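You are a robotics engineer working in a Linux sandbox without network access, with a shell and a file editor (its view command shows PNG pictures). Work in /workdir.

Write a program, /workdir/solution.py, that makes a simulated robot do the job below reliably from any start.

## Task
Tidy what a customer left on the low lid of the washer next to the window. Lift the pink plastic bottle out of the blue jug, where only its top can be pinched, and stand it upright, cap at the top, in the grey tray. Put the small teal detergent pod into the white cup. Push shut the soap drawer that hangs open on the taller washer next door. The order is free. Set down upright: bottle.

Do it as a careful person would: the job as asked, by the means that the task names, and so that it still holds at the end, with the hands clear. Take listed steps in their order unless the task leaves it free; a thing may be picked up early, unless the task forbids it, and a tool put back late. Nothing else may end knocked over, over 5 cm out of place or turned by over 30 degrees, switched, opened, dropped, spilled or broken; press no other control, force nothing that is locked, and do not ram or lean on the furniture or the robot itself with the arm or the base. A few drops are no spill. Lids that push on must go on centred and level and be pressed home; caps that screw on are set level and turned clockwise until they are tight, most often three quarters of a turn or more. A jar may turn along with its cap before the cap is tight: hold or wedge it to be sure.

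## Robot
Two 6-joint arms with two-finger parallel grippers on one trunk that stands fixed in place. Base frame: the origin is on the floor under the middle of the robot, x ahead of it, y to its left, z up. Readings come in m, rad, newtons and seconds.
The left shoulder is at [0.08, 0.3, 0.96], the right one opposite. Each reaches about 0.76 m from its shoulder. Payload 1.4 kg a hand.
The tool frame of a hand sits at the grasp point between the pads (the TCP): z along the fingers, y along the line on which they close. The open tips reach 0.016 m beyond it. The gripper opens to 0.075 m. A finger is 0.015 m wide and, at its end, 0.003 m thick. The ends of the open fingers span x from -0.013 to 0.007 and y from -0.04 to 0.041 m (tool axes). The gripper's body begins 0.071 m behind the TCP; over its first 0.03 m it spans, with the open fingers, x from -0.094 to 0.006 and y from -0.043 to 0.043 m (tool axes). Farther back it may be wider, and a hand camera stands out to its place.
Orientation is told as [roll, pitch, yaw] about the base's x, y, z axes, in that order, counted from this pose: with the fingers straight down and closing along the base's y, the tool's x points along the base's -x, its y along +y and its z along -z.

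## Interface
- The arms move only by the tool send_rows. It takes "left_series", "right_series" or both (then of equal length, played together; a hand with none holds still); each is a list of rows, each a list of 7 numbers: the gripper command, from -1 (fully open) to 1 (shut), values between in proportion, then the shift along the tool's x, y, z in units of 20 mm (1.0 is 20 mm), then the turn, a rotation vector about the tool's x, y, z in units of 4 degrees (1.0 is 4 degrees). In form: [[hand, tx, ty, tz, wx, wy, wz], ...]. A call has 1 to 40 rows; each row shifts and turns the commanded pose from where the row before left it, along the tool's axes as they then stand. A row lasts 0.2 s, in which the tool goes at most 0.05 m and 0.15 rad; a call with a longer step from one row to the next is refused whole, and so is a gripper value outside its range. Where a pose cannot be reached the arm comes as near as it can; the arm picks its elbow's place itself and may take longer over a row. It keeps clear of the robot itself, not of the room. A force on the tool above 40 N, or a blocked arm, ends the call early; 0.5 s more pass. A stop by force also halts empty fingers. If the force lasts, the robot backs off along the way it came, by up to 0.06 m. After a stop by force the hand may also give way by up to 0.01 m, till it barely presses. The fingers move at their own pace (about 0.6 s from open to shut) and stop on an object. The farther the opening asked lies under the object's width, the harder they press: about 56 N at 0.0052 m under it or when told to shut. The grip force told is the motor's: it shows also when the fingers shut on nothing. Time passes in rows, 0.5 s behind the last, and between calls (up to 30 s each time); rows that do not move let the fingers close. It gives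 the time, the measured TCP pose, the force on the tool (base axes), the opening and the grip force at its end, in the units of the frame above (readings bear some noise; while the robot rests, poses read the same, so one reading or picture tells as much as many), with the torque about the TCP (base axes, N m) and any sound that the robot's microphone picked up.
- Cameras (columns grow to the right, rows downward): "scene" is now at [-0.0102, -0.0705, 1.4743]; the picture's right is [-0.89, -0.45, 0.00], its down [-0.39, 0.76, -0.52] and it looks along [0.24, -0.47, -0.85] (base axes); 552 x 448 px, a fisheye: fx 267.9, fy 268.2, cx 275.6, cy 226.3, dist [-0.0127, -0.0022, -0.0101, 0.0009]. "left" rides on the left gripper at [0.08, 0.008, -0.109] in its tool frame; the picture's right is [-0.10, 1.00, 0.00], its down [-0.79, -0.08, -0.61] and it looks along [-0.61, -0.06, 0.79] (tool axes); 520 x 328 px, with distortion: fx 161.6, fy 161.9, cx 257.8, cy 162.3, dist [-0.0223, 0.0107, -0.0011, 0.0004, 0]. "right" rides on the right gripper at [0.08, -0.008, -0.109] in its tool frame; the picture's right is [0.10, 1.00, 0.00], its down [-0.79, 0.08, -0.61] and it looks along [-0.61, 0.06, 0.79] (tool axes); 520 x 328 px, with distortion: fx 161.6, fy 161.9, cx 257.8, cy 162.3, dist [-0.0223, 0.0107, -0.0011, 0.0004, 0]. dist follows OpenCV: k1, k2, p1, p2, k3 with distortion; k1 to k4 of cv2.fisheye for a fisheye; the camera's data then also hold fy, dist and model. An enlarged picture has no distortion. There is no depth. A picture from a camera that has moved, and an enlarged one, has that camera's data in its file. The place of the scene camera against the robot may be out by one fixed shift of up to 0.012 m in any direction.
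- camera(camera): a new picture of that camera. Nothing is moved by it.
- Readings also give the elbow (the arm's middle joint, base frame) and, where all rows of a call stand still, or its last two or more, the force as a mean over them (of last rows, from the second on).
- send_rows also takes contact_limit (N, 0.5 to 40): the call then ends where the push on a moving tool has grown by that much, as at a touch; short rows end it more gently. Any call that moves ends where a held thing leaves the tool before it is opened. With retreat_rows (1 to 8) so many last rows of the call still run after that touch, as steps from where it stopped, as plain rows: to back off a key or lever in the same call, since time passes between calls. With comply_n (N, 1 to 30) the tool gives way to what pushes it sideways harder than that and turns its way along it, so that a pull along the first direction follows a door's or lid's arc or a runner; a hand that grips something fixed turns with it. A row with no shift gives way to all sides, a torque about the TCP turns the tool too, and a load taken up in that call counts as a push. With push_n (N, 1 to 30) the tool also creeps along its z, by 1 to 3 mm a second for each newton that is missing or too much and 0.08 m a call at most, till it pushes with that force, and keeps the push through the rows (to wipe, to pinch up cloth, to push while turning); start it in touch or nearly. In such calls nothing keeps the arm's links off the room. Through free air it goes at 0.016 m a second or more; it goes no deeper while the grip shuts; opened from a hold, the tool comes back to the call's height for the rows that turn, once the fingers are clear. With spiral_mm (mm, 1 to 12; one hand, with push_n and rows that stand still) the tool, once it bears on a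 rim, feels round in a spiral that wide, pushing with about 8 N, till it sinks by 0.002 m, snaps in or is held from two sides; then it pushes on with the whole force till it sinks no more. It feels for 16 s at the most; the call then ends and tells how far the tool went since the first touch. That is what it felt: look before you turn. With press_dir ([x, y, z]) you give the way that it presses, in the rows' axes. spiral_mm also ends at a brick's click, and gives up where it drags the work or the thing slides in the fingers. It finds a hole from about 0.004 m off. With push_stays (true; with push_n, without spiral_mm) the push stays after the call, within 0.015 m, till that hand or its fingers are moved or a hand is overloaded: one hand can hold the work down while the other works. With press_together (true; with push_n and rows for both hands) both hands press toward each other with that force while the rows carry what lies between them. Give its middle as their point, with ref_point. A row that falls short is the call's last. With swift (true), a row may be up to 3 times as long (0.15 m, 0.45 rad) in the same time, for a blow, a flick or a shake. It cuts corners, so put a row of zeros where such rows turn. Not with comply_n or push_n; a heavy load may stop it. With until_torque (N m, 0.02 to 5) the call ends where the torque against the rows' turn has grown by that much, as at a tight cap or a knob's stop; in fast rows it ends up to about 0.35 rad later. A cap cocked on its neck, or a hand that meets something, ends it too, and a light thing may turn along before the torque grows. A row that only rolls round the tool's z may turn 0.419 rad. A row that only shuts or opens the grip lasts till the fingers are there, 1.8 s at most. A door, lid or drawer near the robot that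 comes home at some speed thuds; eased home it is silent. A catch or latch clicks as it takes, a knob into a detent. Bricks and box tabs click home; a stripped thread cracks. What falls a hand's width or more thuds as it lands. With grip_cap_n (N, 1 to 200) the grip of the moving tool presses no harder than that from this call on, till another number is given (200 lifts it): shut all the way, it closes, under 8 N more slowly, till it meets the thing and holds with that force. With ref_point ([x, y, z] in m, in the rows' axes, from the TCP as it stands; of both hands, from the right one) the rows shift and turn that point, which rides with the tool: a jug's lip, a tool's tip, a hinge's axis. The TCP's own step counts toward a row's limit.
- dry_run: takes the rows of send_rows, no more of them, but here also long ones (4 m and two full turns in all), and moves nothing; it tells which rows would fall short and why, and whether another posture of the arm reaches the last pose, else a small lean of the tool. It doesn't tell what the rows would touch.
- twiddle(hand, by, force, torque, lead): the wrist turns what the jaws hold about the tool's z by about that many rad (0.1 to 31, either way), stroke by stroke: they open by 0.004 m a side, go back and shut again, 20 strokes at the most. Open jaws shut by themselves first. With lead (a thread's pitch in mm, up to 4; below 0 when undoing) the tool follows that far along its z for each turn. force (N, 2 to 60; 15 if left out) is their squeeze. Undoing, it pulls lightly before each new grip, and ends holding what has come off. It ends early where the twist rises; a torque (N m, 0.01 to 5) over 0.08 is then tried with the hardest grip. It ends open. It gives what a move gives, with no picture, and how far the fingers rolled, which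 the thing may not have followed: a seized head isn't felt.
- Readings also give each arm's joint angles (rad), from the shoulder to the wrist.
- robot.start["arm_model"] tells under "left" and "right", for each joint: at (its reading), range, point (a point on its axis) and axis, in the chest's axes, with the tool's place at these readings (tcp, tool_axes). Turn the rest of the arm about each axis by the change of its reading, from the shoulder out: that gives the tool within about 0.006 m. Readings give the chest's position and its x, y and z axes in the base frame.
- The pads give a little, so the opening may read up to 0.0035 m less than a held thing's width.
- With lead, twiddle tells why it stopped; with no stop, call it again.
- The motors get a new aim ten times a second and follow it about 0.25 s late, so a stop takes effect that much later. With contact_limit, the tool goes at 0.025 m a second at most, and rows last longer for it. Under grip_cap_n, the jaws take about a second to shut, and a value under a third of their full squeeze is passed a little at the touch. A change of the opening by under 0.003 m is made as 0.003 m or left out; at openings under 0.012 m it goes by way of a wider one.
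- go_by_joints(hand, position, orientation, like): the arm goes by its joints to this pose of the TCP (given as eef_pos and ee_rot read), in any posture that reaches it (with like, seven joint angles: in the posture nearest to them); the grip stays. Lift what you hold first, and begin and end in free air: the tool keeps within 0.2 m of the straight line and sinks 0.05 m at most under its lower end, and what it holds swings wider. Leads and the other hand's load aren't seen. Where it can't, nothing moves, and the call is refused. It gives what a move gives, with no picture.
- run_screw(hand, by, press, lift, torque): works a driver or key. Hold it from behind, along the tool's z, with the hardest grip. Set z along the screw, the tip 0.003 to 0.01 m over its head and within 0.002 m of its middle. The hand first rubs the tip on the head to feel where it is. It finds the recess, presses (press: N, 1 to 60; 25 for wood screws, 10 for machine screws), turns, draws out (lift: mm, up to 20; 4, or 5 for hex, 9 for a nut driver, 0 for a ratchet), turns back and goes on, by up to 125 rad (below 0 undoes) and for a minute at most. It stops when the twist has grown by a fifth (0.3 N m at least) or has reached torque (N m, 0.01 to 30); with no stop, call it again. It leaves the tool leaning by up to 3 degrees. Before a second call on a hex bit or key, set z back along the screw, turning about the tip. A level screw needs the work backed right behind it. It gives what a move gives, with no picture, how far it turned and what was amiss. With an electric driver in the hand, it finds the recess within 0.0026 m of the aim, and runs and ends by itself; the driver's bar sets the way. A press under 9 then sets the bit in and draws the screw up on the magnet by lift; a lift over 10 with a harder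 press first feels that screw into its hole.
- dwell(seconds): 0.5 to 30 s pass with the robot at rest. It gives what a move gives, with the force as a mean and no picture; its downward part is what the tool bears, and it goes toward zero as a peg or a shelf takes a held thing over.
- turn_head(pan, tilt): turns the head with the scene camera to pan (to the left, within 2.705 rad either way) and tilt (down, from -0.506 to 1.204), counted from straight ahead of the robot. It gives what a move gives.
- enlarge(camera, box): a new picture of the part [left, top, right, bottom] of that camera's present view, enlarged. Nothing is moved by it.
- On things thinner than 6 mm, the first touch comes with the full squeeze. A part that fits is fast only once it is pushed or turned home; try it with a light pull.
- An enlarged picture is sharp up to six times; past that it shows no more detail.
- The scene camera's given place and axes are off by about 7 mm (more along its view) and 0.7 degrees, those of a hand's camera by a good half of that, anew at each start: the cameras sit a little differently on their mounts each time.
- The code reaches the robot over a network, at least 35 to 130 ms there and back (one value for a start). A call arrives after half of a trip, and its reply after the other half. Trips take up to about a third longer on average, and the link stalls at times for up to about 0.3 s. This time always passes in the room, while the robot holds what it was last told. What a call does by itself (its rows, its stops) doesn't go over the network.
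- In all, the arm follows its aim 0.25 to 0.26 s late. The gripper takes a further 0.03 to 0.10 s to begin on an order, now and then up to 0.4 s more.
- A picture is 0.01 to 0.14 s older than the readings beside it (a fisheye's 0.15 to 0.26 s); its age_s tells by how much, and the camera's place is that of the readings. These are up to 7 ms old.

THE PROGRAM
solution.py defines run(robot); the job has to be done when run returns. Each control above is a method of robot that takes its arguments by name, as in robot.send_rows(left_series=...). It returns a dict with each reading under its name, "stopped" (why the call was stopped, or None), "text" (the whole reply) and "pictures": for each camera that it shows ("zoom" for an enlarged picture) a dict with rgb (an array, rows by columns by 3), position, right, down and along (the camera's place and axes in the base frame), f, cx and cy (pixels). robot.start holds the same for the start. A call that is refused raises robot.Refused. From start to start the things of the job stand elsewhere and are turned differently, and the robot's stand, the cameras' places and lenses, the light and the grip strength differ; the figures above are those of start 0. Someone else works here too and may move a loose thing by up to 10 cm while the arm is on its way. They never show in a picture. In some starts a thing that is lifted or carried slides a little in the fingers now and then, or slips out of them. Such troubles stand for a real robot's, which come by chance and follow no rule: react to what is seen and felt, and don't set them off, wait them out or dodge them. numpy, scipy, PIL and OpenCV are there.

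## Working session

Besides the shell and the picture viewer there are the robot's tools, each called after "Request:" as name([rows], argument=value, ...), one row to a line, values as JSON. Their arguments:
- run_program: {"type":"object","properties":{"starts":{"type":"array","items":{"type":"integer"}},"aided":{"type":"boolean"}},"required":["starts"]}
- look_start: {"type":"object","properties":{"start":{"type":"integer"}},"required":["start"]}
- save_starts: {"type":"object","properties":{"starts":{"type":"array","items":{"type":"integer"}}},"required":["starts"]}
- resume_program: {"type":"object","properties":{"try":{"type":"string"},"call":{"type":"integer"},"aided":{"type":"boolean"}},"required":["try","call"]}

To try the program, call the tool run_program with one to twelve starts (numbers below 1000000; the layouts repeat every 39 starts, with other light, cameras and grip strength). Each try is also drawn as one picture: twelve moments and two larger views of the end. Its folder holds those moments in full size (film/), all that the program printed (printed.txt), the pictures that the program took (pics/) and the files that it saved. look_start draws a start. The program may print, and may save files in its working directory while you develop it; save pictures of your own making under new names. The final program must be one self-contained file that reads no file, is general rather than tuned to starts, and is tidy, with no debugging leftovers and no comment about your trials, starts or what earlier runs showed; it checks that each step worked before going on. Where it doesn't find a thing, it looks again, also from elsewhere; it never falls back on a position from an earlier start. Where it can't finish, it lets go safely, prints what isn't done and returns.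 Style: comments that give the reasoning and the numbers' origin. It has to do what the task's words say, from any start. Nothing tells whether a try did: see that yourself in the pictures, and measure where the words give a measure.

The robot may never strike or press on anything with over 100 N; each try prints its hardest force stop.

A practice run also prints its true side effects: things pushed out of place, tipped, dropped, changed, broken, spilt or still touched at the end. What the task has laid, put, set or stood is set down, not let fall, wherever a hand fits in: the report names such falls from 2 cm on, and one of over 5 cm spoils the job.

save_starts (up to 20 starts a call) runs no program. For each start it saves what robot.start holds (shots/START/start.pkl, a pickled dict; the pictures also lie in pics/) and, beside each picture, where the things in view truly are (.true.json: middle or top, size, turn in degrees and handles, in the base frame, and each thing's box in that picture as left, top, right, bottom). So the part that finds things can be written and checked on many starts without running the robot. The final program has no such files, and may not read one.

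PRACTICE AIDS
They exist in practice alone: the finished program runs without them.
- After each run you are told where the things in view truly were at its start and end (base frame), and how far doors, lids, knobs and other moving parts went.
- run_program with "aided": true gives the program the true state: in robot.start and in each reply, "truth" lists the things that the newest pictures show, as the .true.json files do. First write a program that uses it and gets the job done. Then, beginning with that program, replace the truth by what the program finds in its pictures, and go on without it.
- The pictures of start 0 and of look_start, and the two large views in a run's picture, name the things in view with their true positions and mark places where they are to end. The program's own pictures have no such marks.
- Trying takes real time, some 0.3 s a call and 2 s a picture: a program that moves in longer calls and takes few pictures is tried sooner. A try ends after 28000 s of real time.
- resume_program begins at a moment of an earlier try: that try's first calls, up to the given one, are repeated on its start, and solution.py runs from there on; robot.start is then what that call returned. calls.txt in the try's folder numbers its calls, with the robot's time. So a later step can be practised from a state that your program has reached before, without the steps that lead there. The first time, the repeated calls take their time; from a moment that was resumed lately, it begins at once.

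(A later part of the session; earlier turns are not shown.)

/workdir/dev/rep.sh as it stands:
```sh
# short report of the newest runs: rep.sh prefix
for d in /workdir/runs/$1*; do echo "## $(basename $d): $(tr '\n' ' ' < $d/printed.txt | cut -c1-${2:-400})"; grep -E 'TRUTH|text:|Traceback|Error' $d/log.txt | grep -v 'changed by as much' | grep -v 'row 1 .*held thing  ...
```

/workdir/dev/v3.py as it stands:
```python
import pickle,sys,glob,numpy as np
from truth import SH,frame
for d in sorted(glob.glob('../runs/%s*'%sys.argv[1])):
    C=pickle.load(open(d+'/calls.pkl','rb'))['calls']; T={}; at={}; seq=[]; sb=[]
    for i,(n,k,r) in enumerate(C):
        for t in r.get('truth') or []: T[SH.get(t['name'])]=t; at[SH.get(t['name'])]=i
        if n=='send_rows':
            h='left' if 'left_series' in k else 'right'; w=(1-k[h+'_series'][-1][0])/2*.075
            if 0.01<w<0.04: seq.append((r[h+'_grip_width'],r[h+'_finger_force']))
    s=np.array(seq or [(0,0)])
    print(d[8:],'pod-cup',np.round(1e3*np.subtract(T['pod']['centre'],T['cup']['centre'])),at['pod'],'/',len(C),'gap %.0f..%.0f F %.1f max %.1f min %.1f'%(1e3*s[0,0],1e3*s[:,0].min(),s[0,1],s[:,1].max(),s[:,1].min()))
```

Request:
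run_program(starts=[405,406,407,408,409,410,411,412,413,414,415,416], aided=true)

```text
start 405: the program ran to its end; ended at 194 s after 132 calls; force stops 0; side effects: none; picture: runs/026_start405/film.png
truly, at the start (base frame, m): opened softener bottle middle [0.664, -0.164, 1.008], turned -90.0 degrees; counter catch tray middle [0.633, 0.09, 0.935], turned 64.0 degrees; detergent pod middle [0.597, -0.273, 0.914], turned 151.0 degrees; dosing cup middle [0.66, -0.439, 0.948], turned -87.0 degrees; washer 3 soap drawer middle [0.489, 0.271, 0.794], slid to 0.1 (shut 0.0, open 0.15); washer 3 stop key middle [0.54, 0.399, 0.934], slid to -0.0 (shut 0.0, open 0.003); washer 3 start key middle [0.54, 0.449, 0.934], slid to -0.0 (shut 0.0, open 0.003); washer 4 soap drawer middle [0.592, -0.418, 0.794], slid to 0.0 (shut 0.0, open 0.15); wringer drip jug middle [0.664, -0.164, 0.97], turned -90.0 degrees; washer 3 rinse key middle [0.538, 0.574, 0.927], slid to -0.0 (shut 0.0, open 0.003); lid middle [0.664, -0.164, 1.099], turned -90.0 degrees; washer 4 door middle [0.541, -0.148, 0.572], turned to 0.0 degrees (shut 0.0, open 92.0); washer 3 door middle [0.539, 0.542, 0.572], turned to 0.0 degrees (shut 0.0, open 112.0)
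truly, at the end (base frame, m): opened softener bottle middle [0.627, 0.093, 1.008], turned -68.0 degrees; counter catch tray middle [0.633, 0.09, 0.935], turned 64.0 degrees; detergent pod middle [0.656, -0.436, 0.931]; dosing cup middle [0.66, -0.438, 0.948], turned -87.0 degrees; washer 3 soap drawer middle [0.589, 0.272, 0.794], slid to -0.0 (shut 0.0, open 0.15); washer 3 start key middle [0.54, 0.449, 0.934], slid to -0.0 (shut 0.0, open 0.003); washer 3 rinse key middle [0.538, 0.574, 0.927], slid to -0.0 (shut 0.0, open 0.003); washer 3 stop key middle [0.54, 0.399, 0.934], slid to -0.0 (shut 0.0, open 0.003); washer 3 cold key middle [0.543, 0.608, 0.959], slid to -0.0 (shut 0.0, open 0.003); washer 3 quick key middle [0.538, 0.608, 0.927], slid to -0.0 (shut 0.0, open 0.003); washer 3 warm key middle [0.543, 0.642, 0.959], slid to -0.0 (shut 0.0, open 0.003); washer 3 gentle key middle [0.538, 0.642, 0.927], slid to -0.0 (shut 0.0, open 0.003); washer 3 hot key middle [0.543, 0.676, 0.959], slid to -0.0 (shut 0.0, open 0.003); washer 3 normal key middle [0.538, 0.676, 0.927], slid to -0.0 (shut 0.0, open 0.003); washer 4 soap drawer middle [0.592, -0.418, 0.794], slid to 0.0 (shut 0.0, open 0.15); washer 3 vault lock middle [0.571, 0.789, 0.93], turned to 0.0 degrees (shut 0.0, open 90.0)
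truly, parts that move: washer 3 soap drawer slides from 0 (shut) to 150 (open) mm: 100 at the start, -0 to 100 on the way, -0 at the end; washer 3 stop key slides from 0 (shut) to 3 (open) mm: -0 at the start, -0 to -0 on the way, -0 at the end; washer 3 start key slides from 0 (shut) to 3 (open) mm: -0 at the start, -0 to -0 on the way, -0 at the end; washer 4 soap drawer slides from 0 (shut) to 150 (open) mm: 0 at the start, 0 to 0 on the way, 0 at the end; washer 3 rinse key slides from 0 (shut) to 3 (open) mm: -0 at the start, -0 to -0 on the way, -0 at the end; washer 4 door turns from 0 (shut) to 92 (open) degrees: 0 at the start, 0 to 0 on the way, 0 at the end; washer 3 door turns from 0 (shut) to 112 (open) degrees: 0 at the start, 0 to 0 on the way, 0 at the end; washer 3 cold key slides from 0 (shut) to 3 (open) mm: -0 at the start, -0 to -0 on the way, -0 at the end
All done.

start 406: the program ran to its end; ended at 252 s after 163 calls; force stops 0; side effects: none; picture: runs/026_start406/film.png
truly, at the start (base frame, m): opened softener bottle middle [0.523, -0.517, 1.008], turned -129.0 degrees; counter catch tray middle [0.672, -0.318, 0.935], turned -104.0 degrees; detergent pod middle [0.486, -0.637, 0.914], turned -98.0 degrees; dosing cup middle [0.303, -0.665, 0.948], turned -119.0 degrees; washer 3 soap drawer middle [0.681, -0.049, 0.794], slid to 0.1 (shut 0.0, open 0.15); washer 4 soap drawer middle [0.323, -0.647, 0.794], slid to 0.0 (shut 0.0, open 0.15); wringer drip jug middle [0.523, -0.517, 0.97], turned -129.0 degrees; lid middle [0.523, -0.517, 1.099], turned -129.0 degrees
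truly, at the end (base frame, m): opened softener bottle middle [0.669, -0.318, 1.008], turned -106.0 degrees; counter catch tray middle [0.672, -0.318, 0.935], turned -104.0 degrees; dosing cup middle [0.304, -0.67, 0.948], turned -118.0 degrees; washer 3 soap drawer middle [0.758, -0.112, 0.794], slid to 0.0 (shut 0.0, open 0.15); washer 4 soap drawer middle [0.323, -0.647, 0.794], slid to 0.0 (shut 0.0, open 0.15); wringer drip jug middle [0.519, -0.514, 0.97], turned -129.0 degrees; washer 4 vault lock middle [0.551, -0.8, 0.967], turned to 0.0 degrees (shut 0.0, open 90.0)
truly, parts that move: washer 3 soap drawer slides from 0 (shut) to 150 (open) mm: 100 at the start, -0 to 100 on the way, 0 at the end; washer 4 soap drawer slides from 0 (shut) to 150 (open) mm: 0 at the start, 0 to 0 on the way, 0 at the end; washer 4 vault lock turns from 0 (shut) to 90 (open) degrees: 0 at the start, 0 to 0 on the way, 0 at the end; washer 4 stop key slides from 0 (shut) to 3 (open) mm: -0 at the start, -0 to -0 on the way, -0 at the end; washer 4 start key slides from 0 (shut) to 3 (open) mm: -0 at the start, -0 to -0 on the way, -0 at the end; washer 4 coin vault slides from 0 (shut) to 160 (open) mm: 0 at the start, 0 to 0 on the way, 0 at the end; washer 3 stop key slides from 0 (shut) to 3 (open) mm: -0 at the start, -0 to -0 on the way, -0 at the end; washer 3 door turns from 0 (shut) to 112 (open) degrees: 0 at the start, 0 to 0 on the way, 0 at the end
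Looking again: not found: pod.
Looking again: not found: bottle.
All done.

start 407: the program ran to its end; ended at 212 s after 143 calls; force stops 0; side effects: none; picture: runs/026_start407/film.png
truly, at the start (base frame, m): opened softener bottle middle [0.717, -0.245, 1.008], turned -86.0 degrees; counter catch tray middle [0.702, -0.042, 0.935], turned -36.0 degrees; detergent pod middle [0.664, -0.338, 0.914], turned 22.0 degrees; dosing cup middle [0.676, -0.449, 0.948], turned -53.0 degrees; washer 3 soap drawer middle [0.507, 0.247, 0.794], slid to 0.1 (shut 0.0, open 0.15); washer 3 start key middle [0.545, 0.428, 0.934], slid to -0.0 (shut 0.0, open 0.003); washer 3 rinse key middle [0.534, 0.552, 0.927], slid to -0.0 (shut 0.0, open 0.003); washer 4 soap drawer middle [0.656, -0.434, 0.794], slid to 0.0 (shut 0.0, open 0.15); washer 3 quick key middle [0.532, 0.586, 0.927], slid to -0.0 (shut 0.0, open 0.003); wringer drip jug middle [0.717, -0.245, 0.97], turned -86.0 degrees; lid middle [0.717, -0.245, 1.099], turned -86.0 degrees; washer 4 door middle [0.588, -0.168, 0.572], turned to 0.0 degrees (shut 0.0, open 92.0); washer 3 door middle [0.538, 0.52, 0.572], turned to 0.0 degrees (shut 0.0, open 112.0)
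truly, at the end (base frame, m): opened softener bottle middle [0.693, -0.054, 1.008], turned -70.0 degrees; counter catch tray middle [0.702, -0.042, 0.935], turned -36.0 degrees; dosing cup middle [0.671, -0.446, 0.948], turned -55.0 degrees; washer 3 soap drawer middle [0.606, 0.254, 0.794], slid to 0.0 (shut 0.0, open 0.15); washer 3 rinse key middle [0.534, 0.552, 0.927], slid to -0.0 (shut 0.0, open 0.003); washer 3 cold key middle [0.537, 0.587, 0.959], slid to -0.0 (shut 0.0, open 0.003); washer 3 quick key middle [0.532, 0.586, 0.927], slid to -0.0 (shut 0.0, open 0.003); washer 3 start key middle [0.545, 0.428, 0.934], slid to -0.0 (shut 0.0, open 0.003); washer 3 warm key middle [0.535, 0.621, 0.959], slid to -0.0 (shut 0.0, open 0.003); washer 3 gentle key middle [0.53, 0.62, 0.927], slid to -0.0 (shut 0.0, open 0.003); washer 3 stop key middle [0.548, 0.378, 0.934], slid to -0.0 (shut 0.0, open 0.003); washer 3 hot key middle [0.532, 0.655, 0.959], slid to -0.0 (shut 0.0, open 0.003); washer 3 normal key middle [0.527, 0.654, 0.927], slid to -0.0 (shut 0.0, open 0.003); washer 4 soap drawer middle [0.656, -0.434, 0.794], slid to 0.0 (shut 0.0, open 0.15); washer 3 vault lock middle [0.553, 0.769, 0.93], turned to 0.0 degrees (shut 0.0, open 90.0)
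truly, parts that move: washer 3 soap drawer slides from 0 (shut) to 150 (open) mm: 100 at the start, 0 to 100 on the way, 0 at the end; washer 3 start key slides from 0 (shut) to 3 (open) mm: -0 at the start, -0 to -0 on the way, -0 at the end; washer 3 rinse key slides from 0 (shut) to 3 (open) mm: -0 at the start, -0 to -0 on the way, -0 at the end; washer 4 soap drawer slides from 0 (shut) to 150 (open) mm: 0 at the start, 0 to 0 on the way, 0 at the end; washer 3 quick key slides from 0 (shut) to 3 (open) mm: -0 at the start, -0 to -0 on the way, -0 at the end; washer 4 door turns from 0 (shut) to 92 (open) degrees: 0 at the start, 0 to 0 on the way, 0 at the end; washer 3 door turns from 0 (shut) to 112 (open) degrees: 0 at the start, 0 to 0 on the way, 0 at the end; washer 3 cold key slides from 0 (shut) to 3 (open) mm: -0 at the start, -0 to -0 on the way, -0 at the end
All done.

start 408: the program ran to its end; ended at 411 s after 257 calls; force stops 0; side effects: none; picture: runs/026_start408/film.png
truly, at the start (base frame, m): opened softener bottle middle [0.721, -0.16, 1.008], turned -88.0 degrees; counter catch tray middle [0.747, 0.082, 0.935], turned 27.0 degrees; detergent pod middle [0.62, -0.287, 0.914], turned -172.0 degrees; dosing cup middle [0.722, -0.328, 0.948], turned 159.0 degrees; washer 3 soap drawer middle [0.527, 0.292, 0.794], slid to 0.1 (shut 0.0, open 0.15); washer 3 stop key middle [0.573, 0.421, 0.934], slid to -0.0 (shut 0.0, open 0.003); washer 3 start key middle [0.571, 0.471, 0.934], slid to -0.0 (shut 0.0, open 0.003); washer 4 soap drawer middle [0.657, -0.394, 0.794], slid to 0.0 (shut 0.0, open 0.15); wringer drip jug middle [0.721, -0.16, 0.97], turned -88.0 degrees; washer 4 door middle [0.596, -0.126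, 0.572], turned to 0.0 degrees (shut 0.0, open 92.0); lid middle [0.721, -0.16, 1.099], turned -88.0 degrees; washer 3 door middle [0.566, 0.564, 0.572], turned to 0.0 degrees (shut 0.0, open 112.0)
truly, at the end (base frame, m): opened softener bottle middle [0.741, 0.104, 1.008], turned -52.0 degrees; counter catch tray middle [0.747, 0.082, 0.935], turned 27.0 degrees; dosing cup middle [0.788, -0.314, 0.948], turned 160.0 degrees; washer 3 soap drawer middle [0.627, 0.296, 0.794], slid to 0.0 (shut 0.0, open 0.15); washer 3 start key middle [0.571, 0.471, 0.934], slid to -0.0 (shut 0.0, open 0.003); washer 3 stop key middle [0.573, 0.421, 0.934], slid to -0.0 (shut 0.0, open 0.003); washer 3 rinse key middle [0.564, 0.596, 0.927], slid to -0.0 (shut 0.0, open 0.003); washer 3 cold key middle [0.568, 0.63, 0.959], slid to -0.0 (shut 0.0, open 0.003); washer 3 quick key middle [0.563, 0.63, 0.927], slid to -0.0 (shut 0.0, open 0.003); washer 3 warm key middle [0.567, 0.664, 0.959], slid to -0.0 (shut 0.0, open 0.003); washer 3 gentle key middle [0.561, 0.664, 0.927], slid to -0.0 (shut 0.0, open 0.003); washer 3 hot key middle [0.565, 0.698, 0.959], slid to -0.0 (shut 0.0, open 0.003); washer 3 normal key middle [0.56, 0.698, 0.927], slid to -0.0 (shut 0.0, open 0.003); washer 4 soap drawer middle [0.657, -0.394, 0.794], slid to 0.0 (shut 0.0, open 0.15); wringer drip jug middle [0.717, -0.161, 0.97], turned -88.0 degrees
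truly, parts that move: washer 3 soap drawer slides from 0 (shut) to 150 (open) mm: 100 at the start, 0 to 100 on the way, 0 at the end; washer 3 stop key slides from 0 (shut) to 3 (open) mm: -0 at the start, -0 to -0 on the way, -0 at the end; washer 3 start key slides from 0 (shut) to 3 (open) mm: -0 at the start, -0 to -0 on the way, -0 at the end; washer 4 soap drawer slides from 0 (shut) to 150 (open) mm: 0 at the start, 0 to 0 on the way, 0 at the end; washer 4 door turns from 0 (shut) to 92 (open) degrees: 0 at the start, 0 to 0 on the way, 0 at the end; washer 3 door turns from 0 (shut) to 112 (open) degrees: 0 at the start, 0 to 0 on the way, 0 at the end; washer 3 rinse key slides from 0 (shut) to 3 (open) mm: -0 at the start, -0 to -0 on the way, -0 at the end; washer 3 cold key slides from 0 (shut) to 3 (open) mm: -0 at the start, -0 to -0 on the way, -0 at the end
All done.

start 409: the program ran to its end; ended at 205 s after 141 calls; force stops 0; side effects: none; picture: runs/026_start409/film.png
truly, at the start (base frame, m): opened softener bottle middle [0.686, -0.02, 1.008], turned -88.0 degrees; counter catch tray middle [0.655, 0.125, 0.935], turned -83.0 degrees; detergent pod middle [0.592, -0.018, 0.914], turned 124.0 degrees; dosing cup middle [0.678, -0.148, 0.948], turned 70.0 degrees; washer 3 soap drawer middle [0.501, 0.282, 0.794], slid to 0.1 (shut 0.0, open 0.15); washer 3 stop key middle [0.548, 0.411, 0.934], slid to -0.0 (shut 0.0, open 0.003); washer 3 start key middle [0.546, 0.461, 0.934], slid to -0.0 (shut 0.0, open 0.003); washer 4 soap drawer middle [0.625, -0.404, 0.794], slid to 0.0 (shut 0.0, open 0.15); washer 3 rinse key middle [0.54, 0.586, 0.927], slid to -0.0 (shut 0.0, open 0.003); washer 4 door middle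 [0.567, -0.136, 0.572], turned to 0.0 degrees (shut 0.0, open 92.0); wringer drip jug middle [0.686, -0.02, 0.97], turned -88.0 degrees; washer 3 door middle [0.542, 0.554, 0.572], turned to 0.0 degrees (shut 0.0, open 112.0)
truly, at the end (base frame, m): opened softener bottle middle [0.624, 0.115, 1.008], turned -76.0 degrees; counter catch tray middle [0.655, 0.125, 0.935], turned -83.0 degrees; detergent pod middle [0.664, -0.144, 0.929]; dosing cup middle [0.667, -0.143, 0.948], turned 71.0 degrees; washer 3 soap drawer middle [0.601, 0.285, 0.794], slid to -0.0 (shut 0.0, open 0.15); washer 3 start key middle [0.546, 0.461, 0.934], slid to -0.0 (shut 0.0, open 0.003); washer 3 rinse key middle [0.54, 0.586, 0.927], slid to -0.0 (shut 0.0, open 0.003); washer 3 stop key middle [0.548, 0.411, 0.934], slid to -0.0 (shut 0.0, open 0.003); washer 3 cold key middle [0.544, 0.62, 0.959], slid to -0.0 (shut 0.0, open 0.003); washer 3 quick key middle [0.539, 0.62, 0.927], slid to -0.0 (shut 0.0, open 0.003); washer 3 warm key middle [0.543, 0.654, 0.959], slid to -0.0 (shut 0.0, open 0.003); washer 3 gentle key middle [0.538, 0.654, 0.927], slid to -0.0 (shut 0.0, open 0.003); washer 3 hot key middle [0.542, 0.688, 0.959], slid to -0.0 (shut 0.0, open 0.003); washer 3 normal key middle [0.537, 0.688, 0.927], slid to -0.0 (shut 0.0, open 0.003); washer 4 soap drawer middle [0.625, -0.404, 0.794], slid to 0.0 (shut 0.0, open 0.15); washer 3 vault lock middle [0.567, 0.802, 0.93], turned to 0.0 degrees (shut 0.0, open 90.0)
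truly, parts that move: washer 3 soap drawer slides from 0 (shut) to 150 (open) mm: 100 at the start, -0 to 100 on the way, -0 at the end; washer 3 stop key slides from 0 (shut) to 3 (open) mm: -0 at the start, -0 to -0 on the way, -0 at the end; washer 3 start key slides from 0 (shut) to 3 (open) mm: -0 at the start, -0 to -0 on the way, -0 at the end; washer 4 soap drawer slides from 0 (shut) to 150 (open) mm: 0 at the start, 0 to 0 on the way, 0 at the end; washer 3 rinse key slides from 0 (shut) to 3 (open) mm: -0 at the start, -0 to -0 on the way, -0 at the end; washer 4 door turns from 0 (shut) to 92 (open) degrees: 0 at the start, 0 to 0 on the way, 0 at the end; washer 3 door turns from 0 (shut) to 112 (open) degrees: 0 at the start, 0 to 0 on the way, 0 at the end; washer 3 cold key slides from 0 (shut) to 3 (open) mm: -0 at the start, -0 to -0 on the way, -0 at the end
All done.

start 410: the program ran to its end; ended at 247 s after 159 calls; force stops 0; side effects: none; picture: runs/026_start410/film.png
truly, at the start (base frame, m): opened softener bottle middle [0.673, -0.044, 1.008], turned -85.0 degrees; counter catch tray middle [0.616, 0.114, 0.935], turned -72.0 degrees; detergent pod middle [0.572, -0.159, 0.914], turned 81.0 degrees; dosing cup middle [0.709, -0.172, 0.948], turned 167.0 degrees; washer 3 soap drawer middle [0.464, 0.321, 0.794], slid to 0.1 (shut 0.0, open 0.15); washer 4 soap drawer middle [0.627, -0.357, 0.794], slid to 0.0 (shut 0.0, open 0.15); washer 3 stop key middle [0.503, 0.453, 0.934], slid to -0.0 (shut 0.0, open 0.003); washer 3 start key middle [0.499, 0.503, 0.934], slid to -0.0 (shut 0.0, open 0.003); wringer drip jug middle [0.673, -0.044, 0.97], turned -85.0 degrees; washer 4 door middle [0.553,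 -0.092, 0.572], turned to 0.0 degrees (shut 0.0, open 92.0); lid middle [0.673, -0.044, 1.099], turned -85.0 degrees
truly, at the end (base frame, m): opened softener bottle middle [0.611, 0.113, 1.008], turned -69.0 degrees; counter catch tray middle [0.616, 0.114, 0.935], turned -72.0 degrees; dosing cup middle [0.702, -0.171, 0.948], turned 169.0 degrees; washer 3 soap drawer middle [0.564, 0.33, 0.794], slid to -0.0 (shut 0.0, open 0.15); washer 3 start key middle [0.499, 0.503, 0.934], slid to -0.0 (shut 0.0, open 0.003); washer 3 rinse key middle [0.486, 0.627, 0.927], slid to -0.0 (shut 0.0, open 0.003); washer 3 cold key middle [0.488, 0.661, 0.959], slid to -0.0 (shut 0.0, open 0.003); washer 3 stop key middle [0.503, 0.453, 0.934], slid to -0.0 (shut 0.0, open 0.003); washer 3 quick key middle [0.483, 0.661, 0.927], slid to -0.0 (shut 0.0, open 0.003); washer 3 warm key middle [0.485, 0.695, 0.959], slid to -0.0 (shut 0.0, open 0.003); washer 3 gentle key middle [0.48, 0.695, 0.927], slid to -0.0 (shut 0.0, open 0.003); washer 3 hot key middle [0.482, 0.729, 0.959], slid to -0.0 (shut 0.0, open 0.003); washer 3 normal key middle [0.477, 0.729, 0.927], slid to -0.0 (shut 0.0, open 0.003); washer 4 soap drawer middle [0.627, -0.357, 0.794], slid to 0.0 (shut 0.0, open 0.15); washer 3 vault lock middle [0.5, 0.844, 0.93], turned to 0.0 degrees (shut 0.0, open 90.0)
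truly, parts that move: washer 3 soap drawer slides from 0 (shut) to 150 (open) mm: 100 at the start, -0 to 100 on the way, -0 at the end; washer 4 soap drawer slides from 0 (shut) to 150 (open) mm: 0 at the start, 0 to 0 on the way, 0 at the end; washer 3 stop key slides from 0 (shut) to 3 (open) mm: -0 at the start, -0 to -0 on the way, -0 at the end; washer 3 start key slides from 0 (shut) to 3 (open) mm: -0 at the start, -0 to -0 on the way, -0 at the end; washer 4 door turns from 0 (shut) to 92 (open) degrees: 0 at the start, 0 to 0 on the way, 0 at the end; washer 3 rinse key slides from 0 (shut) to 3 (open) mm: -0 at the start, -0 to -0 on the way, -0 at the end; washer 3 cold key slides from 0 (shut) to 3 (open) mm: -0 at the start, -0 to -0 on the way, -0 at the end; washer 3 quick key slides from 0 (shut) to 3 (open) mm: -0 at the start, -0 to -0 on the way, -0 at the end
Looking again: not found: pod.
All done.

start 411: the program ran to its end; ended at 221 s after 155 calls; force stops 0; side effects: none; picture: runs/026_start411/film.png
truly, at the start (base frame, m): opened softener bottle middle [0.707, -0.13, 1.008], turned -86.0 degrees; counter catch tray middle [0.697, 0.126, 0.935], turned 32.0 degrees; detergent pod middle [0.688, -0.219, 0.914], turned -64.0 degrees; dosing cup middle [0.64, -0.342, 0.948], turned -68.0 degrees; washer 3 soap drawer middle [0.501, 0.309, 0.794], slid to 0.1 (shut 0.0, open 0.15); washer 3 stop key middle [0.543, 0.44, 0.934], slid to -0.0 (shut 0.0, open 0.003); washer 3 start key middle [0.539, 0.49, 0.934], slid to -0.0 (shut 0.0, open 0.003); washer 4 soap drawer middle [0.65, -0.372, 0.794], slid to 0.0 (shut 0.0, open 0.15); wringer drip jug middle [0.707, -0.13, 0.97], turned -86.0 degrees; washer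 4 door middle [0.582, -0.106, 0.572], turned to 0.0 degrees (shut 0.0, open 92.0); lid middle [0.707, -0.13, 1.099], turned -86.0 degrees; washer 3 door middle [0.532, 0.582, 0.572], turned to 0.0 degrees (shut 0.0, open 112.0)
truly, at the end (base frame, m): opened softener bottle middle [0.697, 0.096, 1.008], turned -69.0 degrees; counter catch tray middle [0.697, 0.126, 0.935], turned 32.0 degrees; dosing cup middle [0.626, -0.34, 0.948], turned -69.0 degrees; washer 3 soap drawer middle [0.601, 0.316, 0.794], slid to -0.0 (shut 0.0, open 0.15); washer 3 rinse key middle [0.529, 0.614, 0.927], slid to -0.0 (shut 0.0, open 0.003); washer 3 start key middle [0.539, 0.49, 0.934], slid to -0.0 (shut 0.0, open 0.003); washer 3 cold key middle [0.532, 0.649, 0.959], slid to -0.0 (shut 0.0, open 0.003); washer 3 quick key middle [0.527, 0.648, 0.927], slid to -0.0 (shut 0.0, open 0.003); washer 3 stop key middle [0.543, 0.44, 0.934], slid to -0.0 (shut 0.0, open 0.003); washer 3 warm key middle [0.53, 0.683, 0.959], slid to -0.0 (shut 0.0, open 0.003); washer 3 gentle key middle [0.524, 0.682, 0.927], slid to -0.0 (shut 0.0, open 0.003); washer 3 hot key middle [0.527, 0.716, 0.959], slid to -0.0 (shut 0.0, open 0.003); washer 3 normal key middle [0.522, 0.716, 0.927], slid to -0.0 (shut 0.0, open 0.003); washer 4 soap drawer middle [0.65, -0.372, 0.794], slid to 0.0 (shut 0.0, open 0.15)
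truly, parts that move: washer 3 soap drawer slides from 0 (shut) to 150 (open) mm: 100 at the start, -0 to 100 on the way, -0 at the end; washer 3 stop key slides from 0 (shut) to 3 (open) mm: -0 at the start, -0 to -0 on the way, -0 at the end; washer 3 start key slides from 0 (shut) to 3 (open) mm: -0 at the start, -0 to -0 on the way, -0 at the end; washer 4 soap drawer slides from 0 (shut) to 150 (open) mm: 0 at the start, 0 to 0 on the way, 0 at the end; washer 4 door turns from 0 (shut) to 92 (open) degrees: 0 at the start, 0 to 0 on the way, 0 at the end; washer 3 door turns from 0 (shut) to 112 (open) degrees: 0 at the start, 0 to 0 on the way, 0 at the end; washer 3 rinse key slides from 0 (shut) to 3 (open) mm: -0 at the start, -0 to -0 on the way, -0 at the end; washer 3 cold key slides from 0 (shut) to 3 (open) mm: -0 at the start, -0 to -0 on the way, -0 at the end
All done.

start 412: the program ran to its end; ended at 199 s after 145 calls; force stops 0; side effects: none; picture: runs/026_start412/film.png
truly, at the start (base frame, m): opened softener bottle middle [0.756, -0.194, 1.008], turned -89.0 degrees; counter catch tray middle [0.739, -0.024, 0.935], turned -98.0 degrees; detergent pod middle [0.646, -0.346, 0.914], turned -66.0 degrees; dosing cup middle [0.776, -0.379, 0.948], turned -112.0 degrees; washer 3 soap drawer middle [0.576, 0.313, 0.794], slid to 0.1 (shut 0.0, open 0.15); washer 3 stop key middle [0.626, 0.441, 0.934], slid to -0.0 (shut 0.0, open 0.003); washer 3 start key middle [0.625, 0.491, 0.934], slid to -0.0 (shut 0.0, open 0.003); washer 4 soap drawer middle [0.685, -0.376, 0.794], slid to 0.0 (shut 0.0, open 0.15); wringer drip jug middle [0.756, -0.194, 0.97], turned -89.0 degrees; washer 3 rinse key middle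 [0.622, 0.616, 0.927], slid to -0.0 (shut 0.0, open 0.003); washer 3 quick key middle [0.622, 0.65, 0.927], slid to -0.0 (shut 0.0, open 0.003); lid middle [0.756, -0.194, 1.099], turned -89.0 degrees; washer 4 door middle [0.632, -0.106, 0.572], turned to 0.0 degrees (shut 0.0, open 92.0)
truly, at the end (base frame, m): opened softener bottle middle [0.708, -0.031, 1.008], turned -75.0 degrees; counter catch tray middle [0.739, -0.024, 0.935], turned -98.0 degrees; dosing cup middle [0.768, -0.381, 0.948], turned -112.0 degrees; washer 3 soap drawer middle [0.676, 0.314, 0.794], slid to 0.0 (shut 0.0, open 0.15); washer 3 start key middle [0.625, 0.491, 0.934], slid to -0.0 (shut 0.0, open 0.003); washer 3 stop key middle [0.626, 0.441, 0.934], slid to -0.0 (shut 0.0, open 0.003); washer 3 rinse key middle [0.622, 0.616, 0.927], slid to -0.0 (shut 0.0, open 0.003); washer 3 cold key middle [0.627, 0.65, 0.959], slid to -0.0 (shut 0.0, open 0.003); washer 3 quick key middle [0.622, 0.65, 0.927], slid to -0.0 (shut 0.0, open 0.003); washer 4 soap drawer middle [0.685, -0.376, 0.794], slid to 0.0 (shut 0.0, open 0.15); washer 3 warm key middle [0.627, 0.684, 0.959], slid to -0.0 (shut 0.0, open 0.003); washer 3 gentle key middle [0.622, 0.684, 0.927], slid to -0.0 (shut 0.0, open 0.003); wringer drip jug middle [0.751, -0.195, 0.97], turned -89.0 degrees; washer 3 hot key middle [0.626, 0.718, 0.959], slid to -0.0 (shut 0.0, open 0.003); washer 3 normal key middle [0.621, 0.718, 0.927], slid to -0.0 (shut 0.0, open 0.003)
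truly, parts that move: washer 3 soap drawer slides from 0 (shut) to 150 (open) mm: 100 at the start, 0 to 100 on the way, 0 at the end; washer 3 stop key slides from 0 (shut) to 3 (open) mm: -0 at the start, -0 to -0 on the way, -0 at the end; washer 3 start key slides from 0 (shut) to 3 (open) mm: -0 at the start, -0 to -0 on the way, -0 at the end; washer 4 soap drawer slides from 0 (shut) to 150 (open) mm: 0 at the start, 0 to 0 on the way, 0 at the end; washer 3 rinse key slides from 0 (shut) to 3 (open) mm: -0 at the start, -0 to -0 on the way, -0 at the end; washer 3 quick key slides from 0 (shut) to 3 (open) mm: -0 at the start, -0 to -0 on the way, -0 at the end; washer 4 door turns from 0 (shut) to 92 (open) degrees: 0 at the start, 0 to 0 on the way, 0 at the end; washer 3 cold key slides from 0 (shut) to 3 (open) mm: -0 at the start, -0 to -0 on the way, -0 at the end
All done.

start 413: the program ran to its end; ended at 185 s after 134 calls; force stops 0; side effects: none; picture: runs/026_start413/film.png
truly, at the start (base frame, m): opened softener bottle middle [0.394, -0.648, 1.008], turned -128.0 degrees; counter catch tray middle [0.535, -0.446, 0.935], turned 102.0 degrees; detergent pod middle [0.304, -0.687, 0.914], turned 132.0 degrees; dosing cup middle [0.27, -0.757, 0.948], turned -143.0 degrees; washer 3 soap drawer middle [0.589, -0.121, 0.794], slid to 0.1 (shut 0.0, open 0.15); washer 4 soap drawer middle [0.239, -0.724, 0.794], slid to 0.0 (shut 0.0, open 0.15); wringer drip jug middle [0.394, -0.648, 0.97], turned -128.0 degrees; lid middle [0.394, -0.648, 1.099], turned -128.0 degrees; washer 4 door middle [0.368, -0.482, 0.572], turned to 0.0 degrees (shut 0.0, open 92.0)
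truly, at the end (base frame, m): opened softener bottle middle [0.551, -0.444, 1.008], turned -99.0 degrees; counter catch tray middle [0.535, -0.446, 0.935], turned 102.0 degrees; dosing cup middle [0.272, -0.757, 0.948], turned -143.0 degrees; washer 3 soap drawer middle [0.667, -0.183, 0.794], slid to 0.0 (shut 0.0, open 0.15); washer 4 soap drawer middle [0.239, -0.724, 0.794], slid to 0.0 (shut 0.0, open 0.15); wringer drip jug middle [0.392, -0.646, 0.97], turned -129.0 degrees
truly, parts that move: washer 3 soap drawer slides from 0 (shut) to 150 (open) mm: 100 at the start, -0 to 100 on the way, 0 at the end; washer 4 soap drawer slides from 0 (shut) to 150 (open) mm: 0 at the start, 0 to 0 on the way, 0 at the end; washer 4 door turns from 0 (shut) to 92 (open) degrees: 0 at the start, 0 to 0 on the way, 0 at the end; washer 3 stop key slides from 0 (shut) to 3 (open) mm: -0 at the start, -0 to -0 on the way, -0 at the end; washer 3 start key slides from 0 (shut) to 3 (open) mm: -0 at the start, -0 to -0 on the way, -0 at the end; washer 3 rinse key slides from 0 (shut) to 3 (open) mm: -0 at the start, -0 to -0 on the way, -0 at the end; washer 3 door turns from 0 (shut) to 112 (open) degrees: 0 at the start, 0 to 0 on the way, 0 at the end; washer 3 quick key slides from 0 (shut) to 3 (open) mm: -0 at the start, -0 to -0 on the way, -0 at the end
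All done.

start 414: the program ran to its end; ended at 220 s after 144 calls; force stops 0; side effects: none; picture: runs/026_start414/film.png
truly, at the start (base frame, m): opened softener bottle middle [0.469, -0.553, 1.008], turned -132.0 degrees; counter catch tray middle [0.573, -0.379, 0.935], turned 170.0 degrees; detergent pod middle [0.367, -0.541, 0.914], turned 50.0 degrees; dosing cup middle [0.322, -0.717, 0.948], turned -21.0 degrees; washer 3 soap drawer middle [0.607, -0.136, 0.794], slid to 0.1 (shut 0.0, open 0.15); washer 4 soap drawer middle [0.223, -0.718, 0.794], slid to 0.0 (shut 0.0, open 0.15); wringer drip jug middle [0.469, -0.552, 0.97], turned -132.0 degrees; lid middle [0.469, -0.553, 1.099], turned -132.0 degrees; washer 4 door middle [0.366, -0.483, 0.572], turned to 0.0 degrees (shut 0.0, open 92.0); washer 4 stop key middle [0.581, -0.679, 0.971], slid to -0.0 (shut 0.0, open 0.003); washer 4 vault lock middle [0.444, -0.881, 0.967], turned to 0.0 degrees (shut 0.0, open 90.0)
truly, at the end (base frame, m): opened softener bottle middle [0.571, -0.396, 1.008], turned -111.0 degrees; counter catch tray middle [0.573, -0.379, 0.935], turned 170.0 degrees; detergent pod middle [0.309, -0.71, 0.929]; dosing cup middle [0.312, -0.712, 0.948], turned -21.0 degrees; washer 3 soap drawer middle [0.682, -0.203, 0.794], slid to 0.0 (shut 0.0, open 0.15); washer 4 soap drawer middle [0.223, -0.718, 0.794], slid to 0.0 (shut 0.0, open 0.15); wringer drip jug middle [0.467, -0.551, 0.97], turned -132.0 degrees
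truly, parts that move: washer 3 soap drawer slides from 0 (shut) to 150 (open) mm: 100 at the start, -0 to 100 on the way, 0 at the end; washer 4 soap drawer slides from 0 (shut) to 150 (open) mm: 0 at the start, 0 to 0 on the way, 0 at the end; washer 4 door turns from 0 (shut) to 92 (open) degrees: 0 at the start, 0 to 0 on the way, 0 at the end; washer 4 stop key slides from 0 (shut) to 3 (open) mm: -0 at the start, -0 to -0 on the way, -0 at the end; washer 4 vault lock turns from 0 (shut) to 90 (open) degrees: 0 at the start, 0 to 0 on the way, 0 at the end; washer 3 stop key slides from 0 (shut) to 3 (open) mm: -0 at the start, -0 to -0 on the way, -0 at the end; washer 3 door turns from 0 (shut) to 112 (open) degrees: 0 at the start, 0 to 0 on the way, 0 at the end; washer 3 start key slides from 0 (shut) to 3 (open) mm: -0 at the start, -0 to -0 on the way, -0 at the end
Looking again: not found: pod.
All done.

start 415: the program ran to its end; ended at 259 s after 177 calls; force stops 0; side effects: none; picture: runs/026_start415/film.png
truly, at the start (base frame, m): opened softener bottle middle [0.688, -0.18, 1.008], turned -94.0 degrees; counter catch tray middle [0.686, 0.03, 0.935], turned 105.0 degrees; detergent pod middle [0.595, -0.234, 0.914], turned 18.0 degrees; dosing cup middle [0.687, -0.292, 0.948], turned 58.0 degrees; washer 3 soap drawer middle [0.543, 0.255, 0.794], slid to 0.1 (shut 0.0, open 0.15); washer 3 start key middle [0.605, 0.429, 0.934], slid to -0.0 (shut 0.0, open 0.003); washer 4 soap drawer middle [0.597, -0.44, 0.794], slid to 0.0 (shut 0.0, open 0.15); wringer drip jug middle [0.688, -0.18, 0.97], turned -94.0 degrees; washer 3 rinse key middle [0.612, 0.554, 0.927], slid to -0.0 (shut 0.0, open 0.003); washer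 3 quick key middle [0.614, 0.588, 0.927], slid to -0.0 (shut 0.0, open 0.003); washer 3 cold key middle [0.62, 0.587, 0.959], slid to -0.0 (shut 0.0, open 0.003); washer 4 door middle [0.566, -0.167, 0.572], turned to 0.0 degrees (shut 0.0, open 92.0); lid middle [0.688, -0.18, 1.099], turned -94.0 degrees; washer 3 gentle key middle [0.617, 0.622, 0.927], slid to -0.0 (shut 0.0, open 0.003); washer 3 warm key middle [0.622, 0.621, 0.959], slid to -0.0 (shut 0.0, open 0.003); washer 3 normal key middle [0.619, 0.656, 0.927], slid to -0.0 (shut 0.0, open 0.003)
truly, at the end (base frame, m): opened softener bottle middle [0.677, 0.027, 1.008], turned -77.0 degrees; counter catch tray middle [0.686, 0.03, 0.935], turned 105.0 degrees; detergent pod middle [0.687, -0.293, 0.929]; dosing cup middle [0.688, -0.292, 0.948], turned 61.0 degrees; washer 3 soap drawer middle [0.642, 0.249, 0.794], slid to -0.0 (shut 0.0, open 0.15); washer 4 soap drawer middle [0.597, -0.44, 0.794], slid to 0.0 (shut 0.0, open 0.15); washer 3 start key middle [0.605, 0.429, 0.934], slid to -0.0 (shut 0.0, open 0.003); washer 3 rinse key middle [0.612, 0.554, 0.927], slid to -0.0 (shut 0.0, open 0.003); washer 3 stop key middle [0.602, 0.379, 0.934], slid to -0.0 (shut 0.0, open 0.003); washer 3 cold key middle [0.62, 0.587, 0.959], slid to -0.0 (shut 0.0, open 0.003); washer 3 quick key middle [0.614, 0.588, 0.927], slid to -0.0 (shut 0.0, open 0.003); washer 3 warm key middle [0.622, 0.621, 0.959], slid to -0.0 (shut 0.0, open 0.003); washer 3 gentle key middle [0.617, 0.622, 0.927], slid to -0.0 (shut 0.0, open 0.003); washer 3 hot key middle [0.624, 0.655, 0.959], slid to -0.0 (shut 0.0, open 0.003); washer 3 normal key middle [0.619, 0.656, 0.927], slid to -0.0 (shut 0.0, open 0.003); wringer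 drip jug middle [0.686, -0.18, 0.97], turned -93.0 degrees
truly, parts that move: washer 3 soap drawer slides from 0 (shut) to 150 (open) mm: 100 at the start, -0 to 100 on the way, -0 at the end; washer 3 start key slides from 0 (shut) to 3 (open) mm: -0 at the start, -0 to -0 on the way, -0 at the end; washer 4 soap drawer slides from 0 (shut) to 150 (open) mm: 0 at the start, 0 to 0 on the way, 0 at the end; washer 3 rinse key slides from 0 (shut) to 3 (open) mm: -0 at the start, -0 to -0 on the way, -0 at the end; washer 3 quick key slides from 0 (shut) to 3 (open) mm: -0 at the start, -0 to -0 on the way, -0 at the end; washer 3 cold key slides from 0 (shut) to 3 (open) mm: -0 at the start, -0 to -0 on the way, -0 at the end; washer 4 door turns from 0 (shut) to 92 (open) degrees: 0 at the start, 0 to 0 on the way, 0 at the end; washer 3 gentle key slides from 0 (shut) to 3 (open) mm: -0 at the start, -0 to -0 on the way, -0 at the end
Looking again: not found: pod.
All done.

start 416: the program ran to its end; ended at 205 s after 148 calls; force stops 0; side effects: none; picture: runs/026_start416/film.png
truly, at the start (base frame, m): opened softener bottle middle [0.701, -0.158, 1.008], turned -84.0 degrees; counter catch tray middle [0.721, 0.038, 0.935], turned -32.0 degrees; detergent pod middle [0.592, -0.197, 0.914], turned 24.0 degrees; dosing cup middle [0.697, -0.357, 0.948], turned -177.0 degrees; washer 3 soap drawer middle [0.476, 0.32, 0.794], slid to 0.1 (shut 0.0, open 0.15); washer 3 stop key middle [0.514, 0.452, 0.934], slid to -0.0 (shut 0.0, open 0.003); washer 3 start key middle [0.509, 0.502, 0.934], slid to -0.0 (shut 0.0, open 0.003); washer 4 soap drawer middle [0.647, -0.356, 0.794], slid to 0.0 (shut 0.0, open 0.15); wringer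 drip jug middle [0.701, -0.158, 0.97], turned -84.0 degrees; lid middle [0.701, -0.158, 1.099], turned -84.0 degrees; washer 4 door middle [0.57, -0.092, 0.572], turned to 0.0 degrees (shut 0.0, open 92.0); washer 3 door middle [0.499, 0.594, 0.572], turned to 0.0 degrees (shut 0.0, open 112.0)
truly, at the end (base frame, m): opened softener bottle middle [0.699, 0.02, 1.008], turned -62.0 degrees; counter catch tray middle [0.721, 0.038, 0.935], turned -32.0 degrees; dosing cup middle [0.697, -0.356, 0.948], turned -177.0 degrees; washer 3 soap drawer middle [0.576, 0.33, 0.794], slid to -0.0 (shut 0.0, open 0.15); washer 3 start key middle [0.509, 0.502, 0.934], slid to -0.0 (shut 0.0, open 0.003); washer 3 rinse key middle [0.495, 0.626, 0.927], slid to -0.0 (shut 0.0, open 0.003); washer 3 cold key middle [0.496, 0.661, 0.959], slid to -0.0 (shut 0.0, open 0.003); washer 3 quick key middle [0.491, 0.66, 0.927], slid to -0.0 (shut 0.0, open 0.003); washer 3 stop key middle [0.514, 0.452, 0.934], slid to -0.0 (shut 0.0, open 0.003); washer 3 warm key middle [0.493, 0.694, 0.959], slid to -0.0 (shut 0.0, open 0.003); washer 3 gentle key middle [0.488, 0.694, 0.927], slid to -0.0 (shut 0.0, open 0.003); washer 3 hot key middle [0.489, 0.728, 0.959], slid to -0.0 (shut 0.0, open 0.003); washer 3 normal key middle [0.484, 0.728, 0.927], slid to -0.0 (shut 0.0, open 0.003); washer 4 soap drawer middle [0.647, -0.356, 0.794], slid to 0.0 (shut 0.0, open 0.15); wringer drip jug middle [0.699, -0.158, 0.97], turned -84.0 degrees; washer 3 vault lock middle [0.506, 0.844, 0.93], turned to 0.0 degrees (shut 0.0, open 90.0)
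truly, parts that move: washer 3 soap drawer slides from 0 (shut) to 150 (open) mm: 100 at the start, -0 to 100 on the way, -0 at the end; washer 3 stop key slides from 0 (shut) to 3 (open) mm: -0 at the start, -0 to -0 on the way, -0 at the end; washer 3 start key slides from 0 (shut) to 3 (open) mm: -0 at the start, -0 to -0 on the way, -0 at the end; washer 4 soap drawer slides from 0 (shut) to 150 (open) mm: 0 at the start, 0 to 0 on the way, 0 at the end; washer 4 door turns from 0 (shut) to 92 (open) degrees: 0 at the start, 0 to 0 on the way, 0 at the end; washer 3 door turns from 0 (shut) to 112 (open) degrees: 0 at the start, 0 to 0 on the way, 0 at the end; washer 3 rinse key slides from 0 (shut) to 3 (open) mm: -0 at the start, -0 to -0 on the way, -0 at the end; washer 3 cold key slides from 0 (shut) to 3 (open) mm: -0 at the start, -0 to -0 on the way, -0 at the end
All done.
```

```bash
cd /workdir/dev; bash rep.sh 026 100 5; python v3.py 026; grep -E '==|!!|TRUTH' ../runs/026_start408/log.txt | cut -c1-110; grep -E '==|!!|TRUTH' ../runs/026_start406/log.txt | cut -c1-110
```

```text
## 026_start405: All done. 
## 026_start406: Looking again: not found: pod. Looking again: not found: bottle. All done. 
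 48 90.6 TRUTH pod [-71. 40. 0.] 0
 67 117.9 TRUTH jug [-6. 3. 0.] 0
 68 118.9 TRUTH jug [-4. 2. 0.] 0
150 223.1 TRUTH cup [ 1. -5. 0.] 0
## 026_start407: All done. 
 80 123.9 TRUTH cup [-5. 3. 0.] 0
## 026_start408: All done. 
 69 105.3 TRUTH cup [67. 13. 0.] 0
## 026_start409: All done. 
 79 119.7 TRUTH cup [-11. 5. 0.] 0
## 026_start410: Looking again: not found: pod. All done. 
 31 68.9 text: heard: click
 45 91.9 TRUTH pod [10. -8. 1.] 0
 46 94.5 TRUTH pod [ 36. -28. -1.] 0
152 229.2 TRUTH cup [-7. 1. 0.] 0
## 026_start411: All done. 
 86 127.1 TRUTH cup [-14. 2. 0.] 0
113 168.3 TRUTH jug [-4. -1. 0.] 0
## 026_start412: All done. 
 89 121.2 TRUTH cup [-8. -2. 0.] 0
## 026_start413: All done. 
 99 140.7 TRUTH jug [-6. 5. 0.] 0
## 026_start414: Looking again: not found: pod. All done. 
 42 81.5 TRUTH pod [ 25. -40. 1.] 0
 70 115.2 TRUTH jug [-6. 4. 0.] 0
 74 118.8 TRUTH jug [ 4. -3. 0.] 0
137 204.5 TRUTH cup [-10. 5. 0.] 0
## 026_start415: Looking again: not found: pod. All done. 
 51 85.0 TRUTH pod [20. 95. 0.] 0
136 201.1 TRUTH pod [-27. 0. 2.] None
## 026_start416: All done. 
026_start405 pod-cup [ -4.   2. -17.] 131 / 132 gap 27..27 F 2.7 max 3.1 min 1.8
026_start406 pod-cup [  2.  -2. -19.] 162 / 163 gap 27..27 F 4.0 max 4.0 min 2.3
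026_start407 pod-cup [ -2.   0. -18.] 142 / 143 gap 27..27 F 3.4 max 3.4 min 1.9
026_start408 pod-cup [ -5.   1. -18.] 256 / 257 gap 27..26 F 2.8 max 2.8 min 1.2
026_start409 pod-cup [ -3.  -1. -19.] 140 / 141 gap 26..26 F 3.5 max 3.6 min 2.2
026_start410 pod-cup [ -2.   0. -19.] 158 / 159 gap 27..27 F 3.2 max 3.2 min 2.2
026_start411 pod-cup [ -2.   0. -19.] 154 / 155 gap 26..26 F 3.2 max 3.2 min 1.6
026_start412 pod-cup [ -4.   0. -18.] 144 / 145 gap 27..27 F 3.1 max 3.2 min 2.0
026_start413 pod-cup [  3.  -3. -17.] 133 / 134 gap 28..27 F 3.5 max 3.5 min 1.3
026_start414 pod-cup [ -3.   2. -19.] 143 / 144 gap 28..28 F 2.8 max 3.1 min 1.7
026_start415 pod-cup [ -1.  -1. -19.] 176 / 177 gap 27..20 F 2.3 max 3.6 min 1.8
026_start416 pod-cup [ -6.   2. -17.] 147 / 148 gap 28..24 F 2.3 max 3.6 min 2.3
 10   17.0 == shut_drawer
 34   67.4 == put_pod_in_cup
 69  105.3    TRUTH cup [67. 13.  0.] 0
 98  136.8 == look_down
105  152.4 == look_down
108  158.7 == look_down
111  162.4 == look_down
116  179.1 == look_down
122  197.7 == move_bottle
154  238.8 == hand_over
154  238.8 == stand
182  276.2 == look_down
185  282.8 == look_down
189  290.8 == look_down
194  307.2 == look_down
200  325.2 == move_bottle
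232  374.4 == stand
 10   15.5 == look_down
 17   27.4 == shut_drawer
 43   85.6 == put_pod_in_cup
 48   90.6    TRUTH pod [-71.  40.   0.] 0
 51   95.1 !! Trouble('not found: pod')
 55  103.9 == move_bottle
 67  117.9    TRUTH jug [-6.  3.  0.] 0
 68  118.9    TRUTH jug [-4.  2.  0.] 0
 78  129.0 == stand
 97  158.6 == put_pod_in_cup
104  168.5 !! Trouble('not found: bottle')
108  176.7 == put_pod_in_cup
150  223.1    TRUTH cup [ 1. -5.  0.] 0
153  227.6 == look_down
159  239.2 == look_down
```

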